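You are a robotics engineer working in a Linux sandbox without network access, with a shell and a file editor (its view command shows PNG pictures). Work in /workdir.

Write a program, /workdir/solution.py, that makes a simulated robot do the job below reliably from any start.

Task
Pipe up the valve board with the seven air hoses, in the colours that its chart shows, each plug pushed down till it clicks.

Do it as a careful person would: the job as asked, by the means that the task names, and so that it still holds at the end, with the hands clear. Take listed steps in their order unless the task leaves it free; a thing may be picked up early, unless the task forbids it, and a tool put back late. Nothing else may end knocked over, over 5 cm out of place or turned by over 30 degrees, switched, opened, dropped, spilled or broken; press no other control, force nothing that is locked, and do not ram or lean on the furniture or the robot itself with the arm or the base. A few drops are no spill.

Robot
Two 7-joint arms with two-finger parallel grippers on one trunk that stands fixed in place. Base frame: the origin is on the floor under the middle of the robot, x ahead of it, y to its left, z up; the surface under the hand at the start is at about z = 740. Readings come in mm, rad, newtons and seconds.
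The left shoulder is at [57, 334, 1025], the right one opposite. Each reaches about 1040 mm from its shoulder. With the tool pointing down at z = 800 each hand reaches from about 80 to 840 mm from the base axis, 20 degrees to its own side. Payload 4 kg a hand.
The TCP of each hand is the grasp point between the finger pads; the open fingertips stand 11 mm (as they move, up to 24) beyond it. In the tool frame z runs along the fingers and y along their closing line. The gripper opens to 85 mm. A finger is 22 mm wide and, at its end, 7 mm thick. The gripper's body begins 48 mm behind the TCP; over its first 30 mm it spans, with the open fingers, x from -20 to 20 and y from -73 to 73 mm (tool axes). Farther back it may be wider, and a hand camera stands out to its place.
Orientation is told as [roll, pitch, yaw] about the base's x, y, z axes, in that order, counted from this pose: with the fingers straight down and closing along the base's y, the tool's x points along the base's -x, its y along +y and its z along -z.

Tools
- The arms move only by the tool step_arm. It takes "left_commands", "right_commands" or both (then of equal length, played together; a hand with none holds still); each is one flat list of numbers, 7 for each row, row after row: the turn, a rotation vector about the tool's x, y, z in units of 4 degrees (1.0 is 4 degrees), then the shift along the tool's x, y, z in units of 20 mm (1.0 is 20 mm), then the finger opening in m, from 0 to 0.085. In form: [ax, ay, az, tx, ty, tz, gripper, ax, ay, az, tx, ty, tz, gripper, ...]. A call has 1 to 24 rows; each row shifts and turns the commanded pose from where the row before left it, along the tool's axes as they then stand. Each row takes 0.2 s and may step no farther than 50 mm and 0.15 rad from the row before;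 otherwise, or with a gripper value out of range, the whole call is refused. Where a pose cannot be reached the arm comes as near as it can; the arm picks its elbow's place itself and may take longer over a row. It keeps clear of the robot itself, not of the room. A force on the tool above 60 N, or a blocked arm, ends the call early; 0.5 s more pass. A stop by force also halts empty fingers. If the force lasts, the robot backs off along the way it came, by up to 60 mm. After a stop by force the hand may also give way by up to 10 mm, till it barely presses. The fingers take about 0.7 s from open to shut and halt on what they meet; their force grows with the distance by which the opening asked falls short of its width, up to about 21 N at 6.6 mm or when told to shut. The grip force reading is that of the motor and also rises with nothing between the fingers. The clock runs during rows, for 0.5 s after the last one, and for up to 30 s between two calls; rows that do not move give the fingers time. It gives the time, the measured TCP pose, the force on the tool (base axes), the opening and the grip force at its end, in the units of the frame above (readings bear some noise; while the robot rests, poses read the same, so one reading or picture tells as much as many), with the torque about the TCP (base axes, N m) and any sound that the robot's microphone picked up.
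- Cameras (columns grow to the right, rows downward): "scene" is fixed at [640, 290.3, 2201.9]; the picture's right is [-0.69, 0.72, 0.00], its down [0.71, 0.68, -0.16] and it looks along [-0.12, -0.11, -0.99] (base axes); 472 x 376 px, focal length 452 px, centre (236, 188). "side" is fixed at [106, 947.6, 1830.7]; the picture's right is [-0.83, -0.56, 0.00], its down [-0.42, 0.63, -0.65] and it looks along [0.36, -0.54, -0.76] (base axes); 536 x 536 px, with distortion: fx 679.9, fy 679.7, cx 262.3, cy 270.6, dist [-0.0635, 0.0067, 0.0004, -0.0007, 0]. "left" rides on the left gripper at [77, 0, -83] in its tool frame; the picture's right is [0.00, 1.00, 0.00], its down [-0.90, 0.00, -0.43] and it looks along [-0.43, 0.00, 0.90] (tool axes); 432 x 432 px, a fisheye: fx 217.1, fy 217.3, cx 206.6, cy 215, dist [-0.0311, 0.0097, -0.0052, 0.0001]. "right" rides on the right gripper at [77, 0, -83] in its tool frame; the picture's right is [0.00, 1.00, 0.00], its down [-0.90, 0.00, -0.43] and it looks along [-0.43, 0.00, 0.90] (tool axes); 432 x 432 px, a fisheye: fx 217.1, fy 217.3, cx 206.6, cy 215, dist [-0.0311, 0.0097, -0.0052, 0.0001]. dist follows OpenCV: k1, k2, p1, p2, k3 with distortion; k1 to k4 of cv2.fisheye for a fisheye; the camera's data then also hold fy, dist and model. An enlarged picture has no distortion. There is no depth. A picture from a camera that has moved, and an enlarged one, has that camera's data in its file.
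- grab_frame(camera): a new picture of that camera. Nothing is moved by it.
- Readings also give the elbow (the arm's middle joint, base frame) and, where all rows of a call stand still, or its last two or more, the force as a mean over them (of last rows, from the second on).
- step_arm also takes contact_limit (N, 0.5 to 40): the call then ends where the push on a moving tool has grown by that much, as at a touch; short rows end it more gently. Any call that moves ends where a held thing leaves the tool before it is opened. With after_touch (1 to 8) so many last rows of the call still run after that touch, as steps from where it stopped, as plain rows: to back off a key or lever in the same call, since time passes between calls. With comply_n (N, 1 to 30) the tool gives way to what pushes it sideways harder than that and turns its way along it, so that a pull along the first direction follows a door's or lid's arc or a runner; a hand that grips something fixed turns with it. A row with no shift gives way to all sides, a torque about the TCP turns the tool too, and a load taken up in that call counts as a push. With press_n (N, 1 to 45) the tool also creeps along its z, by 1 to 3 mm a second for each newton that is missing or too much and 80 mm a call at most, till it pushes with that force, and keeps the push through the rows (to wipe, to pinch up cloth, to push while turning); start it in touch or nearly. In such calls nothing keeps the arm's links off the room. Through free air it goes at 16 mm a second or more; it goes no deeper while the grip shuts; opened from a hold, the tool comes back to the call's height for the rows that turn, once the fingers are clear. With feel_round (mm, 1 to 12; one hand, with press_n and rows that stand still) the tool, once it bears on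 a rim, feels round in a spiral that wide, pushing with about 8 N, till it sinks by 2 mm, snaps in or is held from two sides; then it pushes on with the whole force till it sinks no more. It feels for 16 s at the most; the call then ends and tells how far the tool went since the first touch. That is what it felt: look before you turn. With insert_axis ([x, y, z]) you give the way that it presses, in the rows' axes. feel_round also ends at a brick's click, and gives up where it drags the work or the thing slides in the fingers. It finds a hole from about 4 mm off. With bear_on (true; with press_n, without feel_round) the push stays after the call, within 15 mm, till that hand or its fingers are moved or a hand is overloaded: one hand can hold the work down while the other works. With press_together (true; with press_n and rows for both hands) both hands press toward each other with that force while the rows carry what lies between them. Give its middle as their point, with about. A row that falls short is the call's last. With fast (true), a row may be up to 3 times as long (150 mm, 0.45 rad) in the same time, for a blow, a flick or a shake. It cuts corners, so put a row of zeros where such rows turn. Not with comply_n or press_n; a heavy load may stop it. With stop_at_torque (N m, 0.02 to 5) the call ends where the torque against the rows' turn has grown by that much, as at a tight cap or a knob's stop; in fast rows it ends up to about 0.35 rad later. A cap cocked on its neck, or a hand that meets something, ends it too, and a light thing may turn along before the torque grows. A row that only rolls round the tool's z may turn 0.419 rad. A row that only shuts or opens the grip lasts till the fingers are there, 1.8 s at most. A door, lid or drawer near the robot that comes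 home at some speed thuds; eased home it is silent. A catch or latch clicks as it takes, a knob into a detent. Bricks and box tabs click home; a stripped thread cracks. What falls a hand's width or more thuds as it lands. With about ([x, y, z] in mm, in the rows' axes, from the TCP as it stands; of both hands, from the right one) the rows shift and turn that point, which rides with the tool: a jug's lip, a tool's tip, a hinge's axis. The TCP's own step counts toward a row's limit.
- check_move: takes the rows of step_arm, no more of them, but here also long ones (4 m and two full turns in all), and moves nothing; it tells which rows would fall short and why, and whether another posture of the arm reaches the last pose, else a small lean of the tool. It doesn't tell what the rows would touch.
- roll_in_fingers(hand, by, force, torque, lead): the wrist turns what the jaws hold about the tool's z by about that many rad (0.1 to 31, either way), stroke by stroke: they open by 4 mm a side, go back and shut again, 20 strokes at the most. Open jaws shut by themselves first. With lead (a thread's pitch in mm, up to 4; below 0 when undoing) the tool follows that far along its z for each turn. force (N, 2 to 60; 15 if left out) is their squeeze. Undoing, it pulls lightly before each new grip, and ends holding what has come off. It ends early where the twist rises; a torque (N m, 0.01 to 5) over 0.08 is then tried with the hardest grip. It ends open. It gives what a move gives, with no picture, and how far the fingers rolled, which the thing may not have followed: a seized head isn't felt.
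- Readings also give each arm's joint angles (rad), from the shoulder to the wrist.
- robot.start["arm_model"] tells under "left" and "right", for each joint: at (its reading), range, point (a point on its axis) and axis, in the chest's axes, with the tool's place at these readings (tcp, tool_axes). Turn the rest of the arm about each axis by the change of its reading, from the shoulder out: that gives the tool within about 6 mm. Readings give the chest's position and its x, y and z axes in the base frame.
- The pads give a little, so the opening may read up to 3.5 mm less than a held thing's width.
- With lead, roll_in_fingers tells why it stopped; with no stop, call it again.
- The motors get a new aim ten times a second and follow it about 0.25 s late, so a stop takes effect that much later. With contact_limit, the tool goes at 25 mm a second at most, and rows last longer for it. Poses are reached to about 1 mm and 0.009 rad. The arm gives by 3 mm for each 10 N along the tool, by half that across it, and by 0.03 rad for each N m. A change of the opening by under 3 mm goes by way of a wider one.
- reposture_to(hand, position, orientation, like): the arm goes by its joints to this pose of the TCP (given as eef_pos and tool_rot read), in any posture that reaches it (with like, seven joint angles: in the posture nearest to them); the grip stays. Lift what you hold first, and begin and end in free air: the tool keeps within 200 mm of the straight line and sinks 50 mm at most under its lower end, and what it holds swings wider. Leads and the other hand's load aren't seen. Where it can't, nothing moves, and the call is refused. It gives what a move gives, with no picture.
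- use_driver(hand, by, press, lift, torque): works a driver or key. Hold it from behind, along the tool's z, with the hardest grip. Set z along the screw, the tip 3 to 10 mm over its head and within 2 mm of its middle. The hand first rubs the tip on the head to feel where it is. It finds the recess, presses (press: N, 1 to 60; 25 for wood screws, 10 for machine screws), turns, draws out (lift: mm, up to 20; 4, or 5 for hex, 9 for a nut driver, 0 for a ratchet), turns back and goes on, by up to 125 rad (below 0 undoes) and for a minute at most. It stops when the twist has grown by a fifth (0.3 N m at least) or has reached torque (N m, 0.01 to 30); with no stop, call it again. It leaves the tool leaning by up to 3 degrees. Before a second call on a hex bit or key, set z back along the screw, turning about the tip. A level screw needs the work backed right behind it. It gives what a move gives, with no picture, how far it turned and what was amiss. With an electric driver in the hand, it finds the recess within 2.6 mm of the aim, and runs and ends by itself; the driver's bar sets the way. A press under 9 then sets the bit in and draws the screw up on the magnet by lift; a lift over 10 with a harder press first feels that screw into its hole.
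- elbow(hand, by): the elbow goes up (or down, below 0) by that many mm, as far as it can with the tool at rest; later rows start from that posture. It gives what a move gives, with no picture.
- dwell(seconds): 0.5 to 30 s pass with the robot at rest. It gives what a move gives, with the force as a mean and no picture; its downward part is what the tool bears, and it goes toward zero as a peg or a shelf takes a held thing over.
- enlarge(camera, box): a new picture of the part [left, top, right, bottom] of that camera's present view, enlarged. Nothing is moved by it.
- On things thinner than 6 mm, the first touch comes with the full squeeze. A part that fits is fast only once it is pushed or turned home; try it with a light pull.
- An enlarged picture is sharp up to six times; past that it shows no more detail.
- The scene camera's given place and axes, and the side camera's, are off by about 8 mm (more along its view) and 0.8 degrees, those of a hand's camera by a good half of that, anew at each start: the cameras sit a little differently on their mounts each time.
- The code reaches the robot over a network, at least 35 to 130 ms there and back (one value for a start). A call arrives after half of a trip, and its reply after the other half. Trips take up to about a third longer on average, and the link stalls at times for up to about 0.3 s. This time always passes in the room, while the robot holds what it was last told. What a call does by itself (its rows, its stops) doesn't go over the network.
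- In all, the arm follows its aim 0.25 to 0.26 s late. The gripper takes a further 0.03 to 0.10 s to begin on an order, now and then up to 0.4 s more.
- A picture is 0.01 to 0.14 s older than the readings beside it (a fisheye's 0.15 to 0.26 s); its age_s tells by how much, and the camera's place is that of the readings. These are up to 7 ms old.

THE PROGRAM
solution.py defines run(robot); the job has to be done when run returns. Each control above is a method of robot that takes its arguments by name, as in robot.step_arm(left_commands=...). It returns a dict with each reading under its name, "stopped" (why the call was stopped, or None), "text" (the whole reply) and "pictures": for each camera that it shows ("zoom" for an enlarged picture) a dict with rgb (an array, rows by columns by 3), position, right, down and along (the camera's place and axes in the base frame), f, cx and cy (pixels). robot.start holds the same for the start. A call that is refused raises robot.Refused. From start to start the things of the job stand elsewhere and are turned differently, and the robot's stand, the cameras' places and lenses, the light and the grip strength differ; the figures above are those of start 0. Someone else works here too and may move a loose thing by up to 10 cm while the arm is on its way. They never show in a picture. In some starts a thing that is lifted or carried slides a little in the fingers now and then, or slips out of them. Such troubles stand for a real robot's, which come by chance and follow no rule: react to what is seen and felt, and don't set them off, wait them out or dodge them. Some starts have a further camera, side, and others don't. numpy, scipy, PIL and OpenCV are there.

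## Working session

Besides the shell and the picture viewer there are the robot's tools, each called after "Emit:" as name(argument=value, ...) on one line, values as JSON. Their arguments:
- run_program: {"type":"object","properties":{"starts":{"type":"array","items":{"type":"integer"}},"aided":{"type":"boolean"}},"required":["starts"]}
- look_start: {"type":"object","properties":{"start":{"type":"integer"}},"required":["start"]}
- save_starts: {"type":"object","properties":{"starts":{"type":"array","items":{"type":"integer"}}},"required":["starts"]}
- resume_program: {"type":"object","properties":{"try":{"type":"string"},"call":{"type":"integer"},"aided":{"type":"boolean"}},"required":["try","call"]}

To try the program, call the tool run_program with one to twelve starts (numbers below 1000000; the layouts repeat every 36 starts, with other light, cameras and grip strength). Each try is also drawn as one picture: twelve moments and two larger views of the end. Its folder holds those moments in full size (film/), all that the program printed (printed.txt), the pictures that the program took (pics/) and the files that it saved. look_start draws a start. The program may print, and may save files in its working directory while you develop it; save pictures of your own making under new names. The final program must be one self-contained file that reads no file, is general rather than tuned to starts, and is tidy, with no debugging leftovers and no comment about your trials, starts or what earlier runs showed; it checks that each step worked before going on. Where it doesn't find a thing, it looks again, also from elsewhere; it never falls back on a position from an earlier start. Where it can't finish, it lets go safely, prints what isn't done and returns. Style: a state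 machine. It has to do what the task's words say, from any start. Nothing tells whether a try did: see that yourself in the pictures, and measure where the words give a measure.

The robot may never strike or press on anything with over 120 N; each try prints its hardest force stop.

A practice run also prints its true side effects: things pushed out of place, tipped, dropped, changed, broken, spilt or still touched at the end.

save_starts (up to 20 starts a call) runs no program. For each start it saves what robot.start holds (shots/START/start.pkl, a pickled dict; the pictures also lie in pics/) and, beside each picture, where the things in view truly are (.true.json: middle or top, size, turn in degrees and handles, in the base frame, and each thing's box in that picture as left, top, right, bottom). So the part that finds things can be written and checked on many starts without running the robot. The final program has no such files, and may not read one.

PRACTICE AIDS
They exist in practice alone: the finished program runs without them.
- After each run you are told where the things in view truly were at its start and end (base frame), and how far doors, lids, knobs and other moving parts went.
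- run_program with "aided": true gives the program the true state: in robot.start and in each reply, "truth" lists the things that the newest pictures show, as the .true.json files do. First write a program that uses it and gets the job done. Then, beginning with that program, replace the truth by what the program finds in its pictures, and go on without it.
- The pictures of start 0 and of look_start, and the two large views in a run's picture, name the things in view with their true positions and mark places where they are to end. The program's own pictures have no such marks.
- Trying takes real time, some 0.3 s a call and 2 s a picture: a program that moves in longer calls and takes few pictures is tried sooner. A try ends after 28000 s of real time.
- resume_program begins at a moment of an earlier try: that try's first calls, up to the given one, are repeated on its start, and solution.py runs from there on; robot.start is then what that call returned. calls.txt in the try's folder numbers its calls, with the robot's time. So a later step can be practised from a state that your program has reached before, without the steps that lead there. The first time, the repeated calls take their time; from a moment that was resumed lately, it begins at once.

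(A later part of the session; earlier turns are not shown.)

```bash
cd /workdir; ls; wc -l src/*.py dev/*.py; cat build.sh; cat src/a_geometry.py src/b_board.py
```

```text
__pycache__
build.sh
dev
pics
runs
shots
solution.py
src
start0
v
  157 src/a_geometry.py
   78 src/b_board.py
  211 src/c_plugs.py
  155 src/d_arms.py
  125 src/e_plan.py
  303 src/f_job.py
   13 dev/an1.py
   37 dev/an2.py
   27 dev/an3.py
   74 dev/base.py
   84 dev/base2.py
    7 dev/common.py
   19 dev/e1.py
   45 dev/e2.py
   24 dev/e3.py
   13 dev/fake.py
   57 dev/hooks.py
   23 dev/lib.py
    9 dev/mosaic.py
   47 dev/p1.py
   40 dev/p2.py
   39 dev/p3.py
   31 dev/p4.py
    8 dev/show.py
   12 dev/t1.py
   16 dev/t2.py
    7 dev/t3.py
   14 dev/t4.py
   15 dev/t5.py
 1690 total
#!/bin/bash
# build.sh [run_dir call]  -> development build, optionally resuming the job state saved at that call
cd /workdir; cat src/[a-y]_*.py dev/hooks.py > solution.py
if [ -n "$1" ]; then python3 - "$1" "$2" <<'P'
import sys,pickle,base64,numpy as np
d='/workdir/runs/'+sys.argv[1]; S=[s for s in pickle.load(open(d+'/states.pkl','rb')) if s[0]==int(sys.argv[2])][0]
st=pickle.load(open(d+'/log.pkl','rb'))[0][2]; st={k:v for k,v in st.items() if k!='truth'}
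st['pictures']={k:{**v,'rgb':np.zeros((432,432,0),np.uint8)} for k,v in st['pictures'].items() if k in('left','right')}
t=open('solution.py').read().replace('#RESUME','RESUME=%r'%base64.b64encode(pickle.dumps((S[1],S[2],st)))); open('solution.py','w').write(t); print('resume at',S[1])
P
fi
python3 -m py_compile solution.py && wc -l solution.py
import copy

import cv2
import numpy as np
from scipy.optimize import least_squares
from scipy.spatial.transform import Rotation

DEG = np.pi / 180
UP = np.array([0.0, 0.0, 1.0])
HANDS = ("left", "right")
OTHER = {"left": "right", "right": "left"}
SIDE = {"left": 1, "right": -1}

# The chart: the two ports of each line and its hose's colour, in the order of work.
CHART = [("2A", "RAM OUT", "blue"), ("2B", "RAM BACK", "white"), ("1B", "SLIDE BACK", "white"),
         ("3A", "CLAMP OUT", "blue"), ("1A", "SLIDE OUT", "blue"), ("3B", "CLAMP BACK", "white"),
         ("P", "AIR", "red")]

# The board: x and y from port 2A (x toward the chart), z as in the base frame.
TABLE_Z = 740.0
PLATE_Z = 750.0
PLATE = (-245.0, 45.0, -185.0, 190.0)
PORTS = {"P": (0, 155, 789), "1A": (0, 100, 789), "1B": (0, 60, 789), "2A": (0, 0, 789),
         "2B": (0, -40, 789), "3A": (0, -100, 789), "3B": (0, -140, 789),
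         "AIR": (-124, 155, 797), "RAM OUT": (-99, 80, 799.3), "RAM BACK": (-184, 80, 799.3),
         "SLIDE OUT": (-99, -20, 799.3), "SLIDE BACK": (-164, -20, 799.3),
         "CLAMP OUT": (-99, -120, 799.3), "CLAMP BACK": (-144, -120, 799.3)}
HOLE_R = 4.0

WRIST = 310.0  # from the TCP back to the wrist
REACH = 726.0  # the longest way from shoulder to wrist

# The hand camera in the tool frame: its place and its right, down and along axes as columns.
CAMERA_AT = np.array([77.0, 0.0, -83.0])
CAMERA_AXES = np.array([[0, -0.9026, -0.4305], [1, 0, 0], [0, -0.4305, 0.9026]])


def unit(v):
    v = np.asarray(v, float)
    return v / np.linalg.norm(v, axis=-1, keepdims=True)


def length(v):
    return float(np.linalg.norm(v))


def turn(vector):
    return Rotation.from_rotvec(vector).as_matrix()


def turn_vector(matrix):
    return Rotation.from_matrix(matrix).as_rotvec()


def angle_between(a, b):
    return float(np.degrees(np.arccos(np.clip(unit(a) @ unit(b), -1, 1))))


def heading(degrees):
    return np.array([np.cos(degrees * DEG), np.sin(degrees * DEG), 0.0])


def azimuth(v):
    return float(np.degrees(np.arctan2(v[1], v[0])))


def tool_axes(angles):
    """The tool's axes for [roll, pitch, yaw] in degrees."""
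    return Rotation.from_euler("xyz", angles, degrees=True).as_matrix() * [-1, 1, -1]


def pose(point, pitch, yaw, tool_point=(0, 0, 0), roll=0.0):
    """The pose [x, y, z, roll, pitch, yaw] that brings a point of the tool to a point of the room."""
    angles = [roll, pitch, yaw]
    return np.r_[np.asarray(point, float) - tool_axes(angles) @ tool_point, angles]


def shifted(q, by):
    return q + np.r_[by, 0, 0, 0]


def wrist(q):
    return q[:3] - WRIST * tool_axes(q[3:])[:, 2]


class Board:
    """Where the valve board lies."""

    def __init__(self, x, y, yaw, z=0.0):
        self.origin = np.array([x, y, z], float)
        self.yaw = yaw
        self.axes = turn(UP * yaw * DEG)

    def to_base(self, points):
        return np.asarray(points, float) @ self.axes.T + self.origin

    def to_board(self, points):
        return (np.asarray(points, float) - self.origin) @ self.axes

    def port(self, name):
        return self.to_base(PORTS[name])


class View:
    """A hand camera's picture with the tool pose that it was taken from."""

    def __init__(self, picture, tcp, mount=(CAMERA_AT, CAMERA_AXES)):
        self.picture = picture
        self.rgb = picture["rgb"]
        self.f = picture["f"]
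        self.focal = np.array([picture["f"], picture.get("fy", picture["f"])])
        self.centre = np.array([picture["cx"], picture["cy"]])
        self.fisheye = picture.get("model") == "fisheye"
        self.tcp = np.asarray(tcp, float)
        self.tool = np.column_stack([picture[k] for k in ("right", "down", "along")]) @ CAMERA_AXES.T
        self.position = self.tcp + self.tool @ mount[0]
        self.axes = self.tool @ mount[1]

    def mounted(self, mount):
        return View(self.picture, self.tcp, mount)

    def project(self, points):
        d = (np.asarray(points, float) - self.position) @ self.axes
        if not self.fisheye:
            return self.centre + self.focal * d[..., :2] / np.maximum(d[..., 2:], 1e-3)
        r = np.maximum(np.hypot(d[..., 0], d[..., 1]), 1e-9)
        t = np.minimum(np.arctan2(r, d[..., 2]), 1.5)
        bent = t * np.polyval(np.r_[self.picture["dist"][::-1], 1], t * t)
        return self.centre + self.focal * d[..., :2] * (bent / r)[..., None]

    def shows(self, pixels, margin=2):
        height, width = self.rgb.shape[:2]
        inside = np.all((pixels >= margin) & (pixels <= np.array([width, height]) - 1 - margin), axis=-1)
        if self.fisheye:
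            inside &= np.linalg.norm(pixels - self.centre, axis=-1) < 0.5 * width
        return inside

    def past_fingers(self, points):
        """Whether points are seen clear of the hand's own fingers."""
        d = (points - self.position) @ self.tool
        return d[..., 0] > -0.57 * d[..., 2]

    def in_tool_frame(self):
        view = copy.copy(self)
        view.position, view.axes = (self.position - self.tcp) @ self.tool, self.tool.T @ self.axes
        return view

    def sample(self, image, pixels):
        """Values of an image of this view at an array (rows, columns, 2) of pixel places."""
        places = (pixels - 0.5).astype(np.float32)
        return cv2.remap(image, places[..., 0], places[..., 1], cv2.INTER_LINEAR, borderMode=cv2.BORDER_REPLICATE)


def level_grid(low, high, z, cell):
    """Points of a level plane; rows run along x and columns along y."""
    x, y = np.meshgrid(np.arange(low[0], high[0], cell), np.arange(low[1], high[1], cell), indexing="ij")
    return np.dstack([x, y, np.full_like(x, z, dtype=float)])


def find_board(views):
    """Rough place of the board, a light plate on a dark table with a blue block, and how well it matches."""
    cell = 4.0
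    grid = level_grid((100, -700), (1200, 700), PLATE_Z, cell)
    light, blue, count = (np.zeros(grid.shape[:2], np.float32) for _ in range(3))
    for view in views:
        pixels = view.project(grid)
        seen = view.shows(pixels)
        grey = view.sample(view.rgb, pixels).min(axis=2).astype(np.float32)
        light += seen * np.clip((grey - 125) / 30, -1, 1)
        rgb = view.sample(view.rgb, view.project(grid + UP * 30)).astype(np.float32)
        blue += seen * np.clip((rgb[..., 2] - rgb[..., 0] - 20) / 30, 0, 1)
        count += seen
    light, blue = light / np.maximum(count, 1), blue / np.maximum(count, 1)
    half = 80
    spots = level_grid((-half * cell,) * 2, ((half + 1) * cell,) * 2, 0, cell)
    best = (-np.inf, None)
    for yaw in np.arange(-30, 30.1, 2):
        x, y, _ = np.moveaxis(Board(0, 0, yaw).to_board(spots), 2, 0)
        depth = np.minimum(x - PLATE[0], np.minimum(y - PLATE[2], PLATE[3] - y))
        rim = (np.sign(depth) * (np.abs(depth) < 24) * (x < -20)).astype(np.float32)
        block = (np.hypot(x - PORTS["AIR"][0], y - PORTS["AIR"][1]) < 22).astype(np.float32)
        score = (cv2.filter2D(light, -1, rim / np.abs(rim).sum(), borderType=cv2.BORDER_CONSTANT)
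                 + 0.3 * cv2.filter2D(blue, -1, block / block.sum(), borderType=cv2.BORDER_CONSTANT))
        i, j = np.unravel_index(score.argmax(), score.shape)
        if score[i, j] > best[0]:
            best = (float(score[i, j]), Board(*grid[i, j, :2], yaw))
    return best[1], best[0]


def find_hole(view, guess, reach):
    """The pixel of a port's dark hole within reach (mm) of a guessed place, or None."""
    cell = 0.25
    half = reach + 8
    grid = level_grid(guess[:2] - half, guess[:2] + half, guess[2], cell)
    pixels = view.project(grid)
    if not view.shows(view.project(guess), 15):
        return None
    grey = view.sample(view.rgb, pixels).astype(np.float32).mean(axis=2)
    radius = np.hypot(*np.mgrid[-28:29, -28:29]) * cell
    match = cv2.matchTemplate(grey, np.clip(radius - HOLE_R, -0.5, 0.5).astype(np.float32), cv2.TM_CCOEFF_NORMED,
                              mask=(radius < 7).astype(np.float32))
    match = np.nan_to_num(match, posinf=0)
    i, j = np.unravel_index(match.argmax(), match.shape)
    if match[i, j] < 0.75:
        return None
    centre = grid[i + 28, j + 28]
    spokes = np.array([heading(a) for a in range(0, 360, 10)])
    steps = np.arange(2.5, 5.55, 0.1)
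    whole = view.rgb.astype(np.float32).mean(axis=2)
    for _ in range(2):
        profile = view.sample(whole, view.project(centre + spokes[:, None] * steps[:, None]))
        rise = np.maximum(np.diff(profile, axis=1), 0) ** 2 + 1e-6
        rim = rise @ (steps[:-1] + 0.05) / rise.sum(axis=1)
        design = np.c_[spokes[:, :2], np.ones(len(spokes))]
        fit = np.linalg.lstsq(design, rim, rcond=None)[0]
        centre = centre + np.r_[fit[:2], 0]
    if np.std(rim - design @ fit) > 0.15 or abs(fit[2] - HOLE_R) > 0.5:
        return None
    return view.project(centre)


def fit_board_and_mount(sightings, board):
    """The board's place and the camera's mount that best explain (view, port, pixel) sightings of one hand."""
    def unpack(x):
        return Board(*x[:4]), (CAMERA_AT + x[4:7], turn(x[7:10]) @ CAMERA_AXES)

    def errors(x):
        fitted, mount = unpack(x)
        misses = [(view.mounted(mount).project(fitted.port(name)) - pixel) * 2000 / view.f
                  for view, name, pixel in sightings]
        return np.r_[np.ravel(misses), x[3] / 3, x[4:7] / 5, x[7:10] / 0.01]

    start = np.r_[board.origin[:2], board.yaw, np.zeros(7)]
    fit = least_squares(errors, start, loss="soft_l1", x_scale=np.r_[np.ones(7), np.full(3, 0.005)])
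    return (*unpack(fit.x), float(np.median(np.abs(fit.fun))))
```

```bash
cd /workdir; cat src/c_plugs.py src/d_arms.py
```

```text
# A plug, along its axis from the front of its coloured body (its nose).
TIP_LENGTH, TIP_R = 12.0, 4.0
BODY_LENGTH, BODY_R = 28.0, 6.5
FERRULE_LENGTH, FERRULE_R = 7.0, 3.75
HOSE_LENGTH = 350.0
LYING_Z = TABLE_Z + BODY_R
COLOURS = ("red", "blue", "white")


class Plug:
    """A plug's colour, its nose and the direction in which its tip points."""

    def __init__(self, colour, nose, axis, score=0.0):
        self.colour = colour
        self.nose = np.asarray(nose, float)
        self.axis = unit(axis)
        self.score = score
        self.mate = None

    def at(self, station):
        return self.nose + station * self.axis

    @property
    def middle(self):
        return self.at(-BODY_LENGTH / 2)

    def from_tool(self, q):
        """This plug, given in the frame of a tool at a pose, in the base frame."""
        return Plug(self.colour, q[:3] + tool_axes(q[3:]) @ self.nose, tool_axes(q[3:]) @ self.axis, self.score)

    def to_tool(self, q):
        return Plug(self.colour, (self.nose - q[:3]) @ tool_axes(q[3:]), self.axis @ tool_axes(q[3:]), self.score)

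    def slid(self, by):
        return Plug(self.colour, self.at(by), self.axis)

    @property
    def slant(self):
        """In a tool's frame: the angle from the fingers' direction toward the camera."""
        return float(np.degrees(np.arctan2(self.axis[0], self.axis[2])))

    @property
    def dip(self):
        """In the base frame: how far the tip points below the level."""
        return float(np.degrees(np.arcsin(-self.axis[2])))


def likeness(rgb, colour):
    """How much each pixel looks like a hose colour: 0 for the table, about 1 for a well-lit plug."""
    red, green, blue = np.moveaxis(rgb.astype(np.float32), -1, 0)
    if colour == "red":
        return np.maximum(red - np.maximum(green, blue) - 10, 0) / 130
    if colour == "blue":
        return np.maximum(blue - red - 15, 0) / 120
    least, most = np.minimum(np.minimum(red, green), blue), np.maximum(np.maximum(red, green), blue)
    return np.maximum(least - np.maximum(most - least - 20, 0) - 80, 0) / 140


def plug_masks(yaw, cell):
    """Filters about the middle of a plug's body that lies along a yaw: its quarters, and its surroundings."""
    half = int(24 / cell)
    spots = np.dstack(np.mgrid[-half:half + 1, -half:half + 1]) * cell
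    along, across = spots @ heading(yaw)[:2], spots @ heading(yaw + 90)[:2]

    def box(a, b, c, d):
        mask = (np.clip(np.minimum(along - a, b - along) / cell + 0.5, 0, 1)
                * np.clip(np.minimum(across - c, d - across) / cell + 0.5, 0, 1))
        return (mask / mask.sum()).astype(np.float32)

    quarters = [box(a, a + 10, c, c + 3) for a in (-12.5, 2.5) for c in (-5.5, 2.5)]
    flanks = (box(-13, 13, 8, 11) + box(-13, 13, -11, -8)) / 2
    shoulders = sum(box(a, a + 5, c, c + 3) for a in (-21, 16) for c in (-7.5, 4.5)) / 4
    return quarters, 0.6 * flanks + 0.4 * shoulders


def find_plugs(view, colour, low, high, z=LYING_Z, hidden=None):
    """Plugs of a colour that lie about level at a height within a box of the base frame, best first."""
    cell = 1.5
    grid = level_grid(low, high, z, cell)
    pixels = view.project(grid)
    tint = view.sample(likeness(view.rgb, colour), pixels) * view.shows(pixels)
    yaws = np.arange(0, 180, 10)
    scores = []
    for yaw in yaws:
        quarters, round_it = plug_masks(yaw, cell)
        body = np.min([cv2.filter2D(tint, -1, mask) for mask in quarters], axis=0)
        scores.append(body - cv2.filter2D(tint, -1, round_it))
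    best, best_yaw = np.max(scores, axis=0), yaws[np.argmax(scores, axis=0)]
    if hidden is not None:
        best[hidden(grid)] = 0
    plugs = []
    while best.max() > (0.42 if colour == "white" else 0.25) and len(plugs) < 8:
        i, j = np.unravel_index(best.argmax(), best.shape)
        middle, axis = grid[i, j], heading(best_yaw[i, j])
        if hose_showing(view, colour, middle, axis) > hose_showing(view, colour, middle, -axis):
            axis = -axis
        plugs.append(Plug(colour, middle + axis * BODY_LENGTH / 2, axis, float(best[i, j])))
        offset = grid - middle
        best[(np.abs(offset @ axis) < 26) & (np.abs(offset @ np.cross(UP, axis)) < 10)] = 0
    return plugs


def hose_showing(view, colour, middle, way):
    """How clearly a hose leaves a plug's body in a direction."""
    tint = likeness(view.rgb, colour)
    across = unit(np.cross(way, view.position - middle))
    run = np.arange(0, 16, 1.0)[:, None]
    lines = np.array([middle + way * (27 + run) + across * (offset + bend * run)
                      for offset in np.arange(-4, 4.1, 1.0) for bend in (-0.3, -0.15, 0, 0.15, 0.3)])
    centre, left, right = (view.sample(tint, view.project(lines + k * across)) for k in (0, -4.5, 4.5))
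    return float((centre - (left + right) / 2).mean(axis=1).max())


def pair_plugs(view, plugs):
    """Follows each plug's hose over the table and notes the plug at its other end as its mate."""
    step = 7.0
    for plug in plugs:
        tint = cv2.GaussianBlur(likeness(view.rgb, plug.colour), (0, 0), 0.6)
        places = plug.at(-BODY_LENGTH - FERRULE_LENGTH)[None] * [1, 1, 0] + UP * (TABLE_Z + 3)
        yaws, costs = np.array([azimuth(-plug.axis) * DEG]), np.zeros(1)
        bends = np.array([-30, -20, -12, -6, 0, 6, 12, 20, 30]) * DEG
        ends = []
        for count in range(1, int(1.15 * HOSE_LENGTH / step)):
            yaws = (yaws[:, None] + bends).ravel()
            ways = np.c_[np.cos(yaws), np.sin(yaws), np.zeros_like(yaws)]
            places = np.repeat(places, len(bends), axis=0) + step * ways
            line = places[:, None] - ways[:, None] * np.array([0, 0.5])[:, None] * step
            centre, left, right = (view.sample(tint, view.project(line + k * np.cross(UP, ways)[:, None])).mean(axis=1)
                                   for k in (0, -5, 5))
            seen = np.clip((centre - np.minimum(left, right)) / 0.35, 0, 1)
            costs = (costs[:, None] + 1.5 * bends ** 2).ravel() + 1 - seen
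            order = np.argsort(costs)
            cells = np.round(np.c_[places[order, :2] / 2, yaws[order] / 0.2]).astype(int)
            keep = order[np.sort(np.unique(cells, axis=0, return_index=True)[1])[:150]]
            places, yaws, costs, ways = places[keep], yaws[keep], costs[keep], ways[keep]
            for other in plugs:
                if other is not plug and other.colour == plug.colour and count * step > 0.85 * HOSE_LENGTH:
                    gap = np.linalg.norm((places - other.at(-BODY_LENGTH - FERRULE_LENGTH))[:, :2], axis=1)
                    ends += [(cost, other) for cost in costs[(gap < 6) & (ways @ other.axis > 0.8)]]
        cost, mate = min(ends, key=lambda end: end[0], default=(np.inf, None))
        plug.mate = mate if cost < 14 else None


def body_outline(plug, eye):
    """Points of the edge of a plug's coloured body as seen from an eye, and for each a point just outside."""
    toward = eye - plug.nose
    station = toward @ plug.axis
    distance = length(toward - station * plug.axis)
    near = unit(toward - station * plug.axis)
    side = np.cross(plug.axis, near)
    points, outward = [], []
    for sign in (-1, 1):
        normal = near * BODY_R / distance + sign * side * np.sqrt(1 - (BODY_R / distance) ** 2)
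        for s in np.linspace(2.5, BODY_LENGTH - 2.5, 10):
            points.append(plug.at(-s) + BODY_R * normal)
            outward.append(normal)
    for end, way, metal in ((0, 1, TIP_R), (-BODY_LENGTH, -1, FERRULE_R)):
        face_shows = way * (station - end) > 0
        for across in (-4.9, -4.4, -2.5, -1.2, 0, 1.2, 2.5, 4.4, 4.9):
            radius = metal if face_shows and abs(across) < metal else BODY_R - 0.6
            depth = np.sqrt(radius ** 2 - across ** 2) * (-1 if face_shows and abs(across) > metal else 1)
            points.append(plug.at(end) + across * side + depth * near)
            outward.append(way * plug.axis)
    return np.array(points), np.array(points) + np.array(outward)


def edge_marks(view, tint, plug, reach):
    """For each outline point: the pixel of the picture's edge near it, the edge's normal and its strength."""
    points, outside = body_outline(plug, view.position)
    pixels = view.project(points)
    normals = unit(view.project(outside) - pixels)
    scale = view.f / length(plug.middle - view.position)
    gap = max(1.0, 0.3 * scale)
    offsets = np.arange(-reach * scale - 1, reach * scale + 1.01, 0.25)
    inner, outer = (view.sample(tint, pixels[:, None] + normals[:, None] * (offsets + k)[:, None]) for k in (-gap, gap))
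    drop = np.maximum(inner - outer, 0)
    peak = (drop * (1 - 0.4 * (offsets / offsets[-1]) ** 2)).argmax(axis=1)
    weight = drop ** 3 * (np.abs(offsets - offsets[peak][:, None]) < 1.5 * gap) + 1e-9
    found = pixels + normals * (weight @ offsets / weight.sum(axis=1))[:, None]
    strength = np.clip(drop.max(axis=1) / 0.3, 0, 1) * view.shows(found)
    return found, normals / scale, strength


def fit_plug(views, plug, spread=(20, 20, 20), lean=0.3):
    """Fits a plug to the edges in some views; its score is the least share of its outline that a view confirms."""
    tints = [cv2.GaussianBlur(likeness(view.rgb, plug.colour), (0, 0), 0.8) for view in views]
    level = unit(np.cross(UP + 1e-6, plug.axis))
    swings = np.array([level, np.cross(plug.axis, level)])

    def moved(x):
        axis = unit(plug.axis + x[3:] @ swings)
        return Plug(plug.colour, plug.middle + x[:3] + axis * BODY_LENGTH / 2, axis)

    def misses(x, marks):
        return [((view.project(body_outline(moved(x), view.position)[0]) - found) * normals).sum(axis=1)
                for view, (found, normals, _) in zip(views, marks)]

    def errors(x, marks):
        weighted = [miss * strength / 0.15 for miss, (_, _, strength) in zip(misses(x, marks), marks)]
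        return np.concatenate(weighted + [x / np.r_[spread, 0.5, lean]])

    x = np.zeros(5)
    for reach in (4.0, 2.5, 1.2, 0.7):
        marks = [edge_marks(view, tint, moved(x), reach) for view, tint in zip(views, tints)]
        x = least_squares(errors, x, args=(marks,), loss="soft_l1", x_scale=[1, 1, 1, 0.05, 0.05], max_nfev=8).x
    fitted = moved(x)
    fitted.score = min(float(np.mean((np.abs(miss) < 0.5) * strength))
                       for miss, (_, _, strength) in zip(misses(x, marks), marks))
    return fitted


class Trouble(Exception):
    """A step did not work."""


class Arms:
    """Moves the two hands through poses [x, y, z, roll, pitch, yaw], with the yaw counted on past a half turn."""

    def __init__(self, robot):
        self.robot = robot
        self.reading = robot.start
        self.aim = {hand: np.zeros(6) for hand in HANDS}
        self.grip = {hand: 85.0 for hand in HANDS}
        self.mount = {hand: (CAMERA_AT, CAMERA_AXES) for hand in HANDS}
        chest, axes = np.array(robot.start["chest position"]), np.array(robot.start["chest axes"])
        self.shoulder = {hand: chest + robot.start["arm_model"][hand]["point"][1] @ axes for hand in HANDS}
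        self.heard = ""
        for hand in HANDS:
            self.take_bearings(hand)

    def take_bearings(self, hand):
        """Takes the measured pose as the aim, its yaw on the turn that the last joint stands in."""
        q = self.measured(hand)
        self.aim[hand][5] = self.bearing(hand, q) + SIDE[hand] * (180 - self.reading[hand + "_joint angles"][6] / DEG)
        self.aim[hand] = self.measured(hand)

    def bearing(self, hand, q):
        return azimuth(wrist(q) - self.shoulder[hand])

    def unwound(self, hand, q):
        """The same pose with its yaw on the turn that the last joint can reach."""
        first = self.bearing(hand, q) - SIDE[hand] * 5
        return np.r_[q[:5], first + SIDE[hand] * (SIDE[hand] * (q[5] - first) % 360)]

    def measured(self, hand):
        q = np.r_[self.reading[hand + "_eef_pos"], np.degrees(self.reading[hand + "_tool_rot"])]
        q[5] += 360 * np.round((self.aim[hand][5] - q[5]) / 360)
        return q

    def point(self, hand, tool_point):
        q = self.measured(hand)
        return q[:3] + tool_axes(q[3:]) @ tool_point

    def opening(self, hand):
        return self.reading[hand + "_opening"]

    def force(self, hand):
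        return np.array(self.reading[hand + "_wrist_force"])

    def tracks(self, ways, speed):
        """Rows of poses along each hand's waypoints, all of one length, easing in and out."""
        ways = {hand: np.vstack([self.aim[hand], way]) for hand, way in ways.items()}
        marks = {}
        for hand, way in ways.items():
            step = np.diff(way, axis=0)
            rows = np.maximum(np.linalg.norm(step[:, :3], axis=1) / (0.2 * speed), np.linalg.norm(step[:, 3:], axis=1) / 8)
            marks[hand] = np.r_[0, np.cumsum(rows + 1e-6)]
        longest = max(m[-1] for m in marks.values())
        pace = np.ones(int(np.ceil(longest + (1.1 if longest > 2 else 0))))
        if longest > 2:
            pace[[0, -1]] = 0.5, 0.4
        share = np.cumsum(pace) / pace.sum()
        return {hand: np.column_stack([np.interp(share * marks[hand][-1], marks[hand], column) for column in way.T])
                for hand, way in ways.items()}

    def commands(self, tracks):
        commands = {}
        for hand, track in tracks.items():
            rows = []
            for a, b in zip(np.vstack([self.aim[hand], track]), track):
                axes = tool_axes(a[3:])
                rows += [*turn_vector(axes.T @ tool_axes(b[3:])) / (4 * DEG), *(b[:3] - a[:3]) @ axes / 20, self.grip[hand] / 1000]
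            commands[hand + "_commands"] = [float(value) for value in rows]
        return commands

    def move(self, speed=230.0, options=None, **ways):
        """Follows the waypoints; tells whether the hands got to their ends."""
        tracks = self.tracks(ways, speed)
        self.heard = ""
        for first in range(0, len(next(iter(tracks.values()))), 24):
            part = {hand: track[first:first + 24] for hand, track in tracks.items()}
            self.reading = self.robot.step_arm(**self.commands(part), **(options or {}))
            self.heard += " ".join(line for line in self.reading["text"].splitlines() if "heard" in line)
            cut_short = bool(self.reading["stopped"]) or "out of reach" in self.reading["text"]
            for hand, track in part.items():
                self.aim[hand] = track[-1]
                if cut_short:
                    self.take_bearings(hand)
            if cut_short:
                return False
        return True

    def go(self, speed=230.0, options=None, **ways):
        if not self.move(speed, options, **ways):
            raise Trouble("a hand was stopped on its way: " + (self.reading["stopped"] or "out of reach"))

    def settle(self, hand, q, within=0.6):
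        """Steps off what a move has left between the tool and a pose."""
        for _ in range(2):
            miss = self.measured(hand) - q
            if length(miss[:3]) < within and length(miss[3:]) < 0.6:
                break
            self.aim[hand] = self.measured(hand)
            self.go(**{hand: q})

    def set_grip(self, hand, opening):
        self.grip[hand] = opening
        self.move(**{hand: self.aim[hand]})

    def route(self, hand, target, height):
        """Waypoints that rise to a height, cross over, nearly upright where the hand turns far, and come down."""
        start, end = self.aim[hand].copy(), target.copy()
        rise = np.clip(length((end - start)[:2]) * 2, 0, None)
        top = min(height, max(start[2], end[2]) + rise)
        start[2], end[2] = max(start[2], top), max(end[2], top)
        share = np.linspace(0, 1, 11)
        way = start + share[:, None] * (end - start)
        if abs(end[5] - start[5]) > 60:
            limit = 20 + 70 * np.clip(np.abs(share - 0.5) * 5 - 1.5, 0, 1)
            way[:, 4] = np.clip(way[:, 4], -limit, limit)
            way[:, 5] = start[5] + np.clip(share * 1.3 - 0.15, 0, 1) * (end[5] - start[5])
        return [self.drawn_in(hand, q) for q in way] + [target]

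    def reposture(self, hand, q):
        """Goes to a pose by the joints, into the posture with the elbow up."""
        bearing = self.bearing(hand, q)
        last = np.clip(180 - SIDE[hand] * (q[5] - bearing), -165, 165) * DEG
        like = [-SIDE[hand] * bearing * DEG, 0.5, 0.0, 1.5, 0.0, 1.2, float(last)]
        self.reading = self.robot.reposture_to(hand=hand, position=q[:3].tolist(), like=like,
                                               orientation=(((q[3:] + 180) % 360 - 180) * DEG).tolist())
        self.take_bearings(hand)

    def look(self, hand, point=None, half=50):
        """The hand camera's whole picture, or the enlarged part of it round a point."""
        if point is None:
            picture = self.robot.grab_frame(camera=hand)["pictures"][hand]
        else:
            whole = View(self.robot.start["pictures"][hand], np.zeros(3))
            q = self.measured(hand)
            whole.position, whole.axes = self.point(hand, self.mount[hand][0]), tool_axes(q[3:]) @ self.mount[hand][1]
            u, v = np.clip(whole.project(point), half, np.array(whole.rgb.shape[1::-1]) - half).astype(int).tolist()
            picture = self.robot.enlarge(camera=hand, box=[u - half, v - half, u + half, v + half])["pictures"]["zoom"]
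        return View(picture, self.reading[hand + "_eef_pos"], self.mount[hand])

    def stretch(self, hand, q):
        """Distance from shoulder to wrist at a pose."""
        return length(wrist(q) - self.shoulder[hand])

    def drawn_in(self, hand, q):
        """The pose, shifted toward the shoulder as far as the arm's length asks."""
        toward = unit((self.shoulder[hand] - q[:3]) * [1, 1, 0])
        while self.stretch(hand, q) > REACH - 8 and length((self.shoulder[hand] - q[:3])[:2]) > 200:
            q = shifted(q, 5 * toward)
        return q
```

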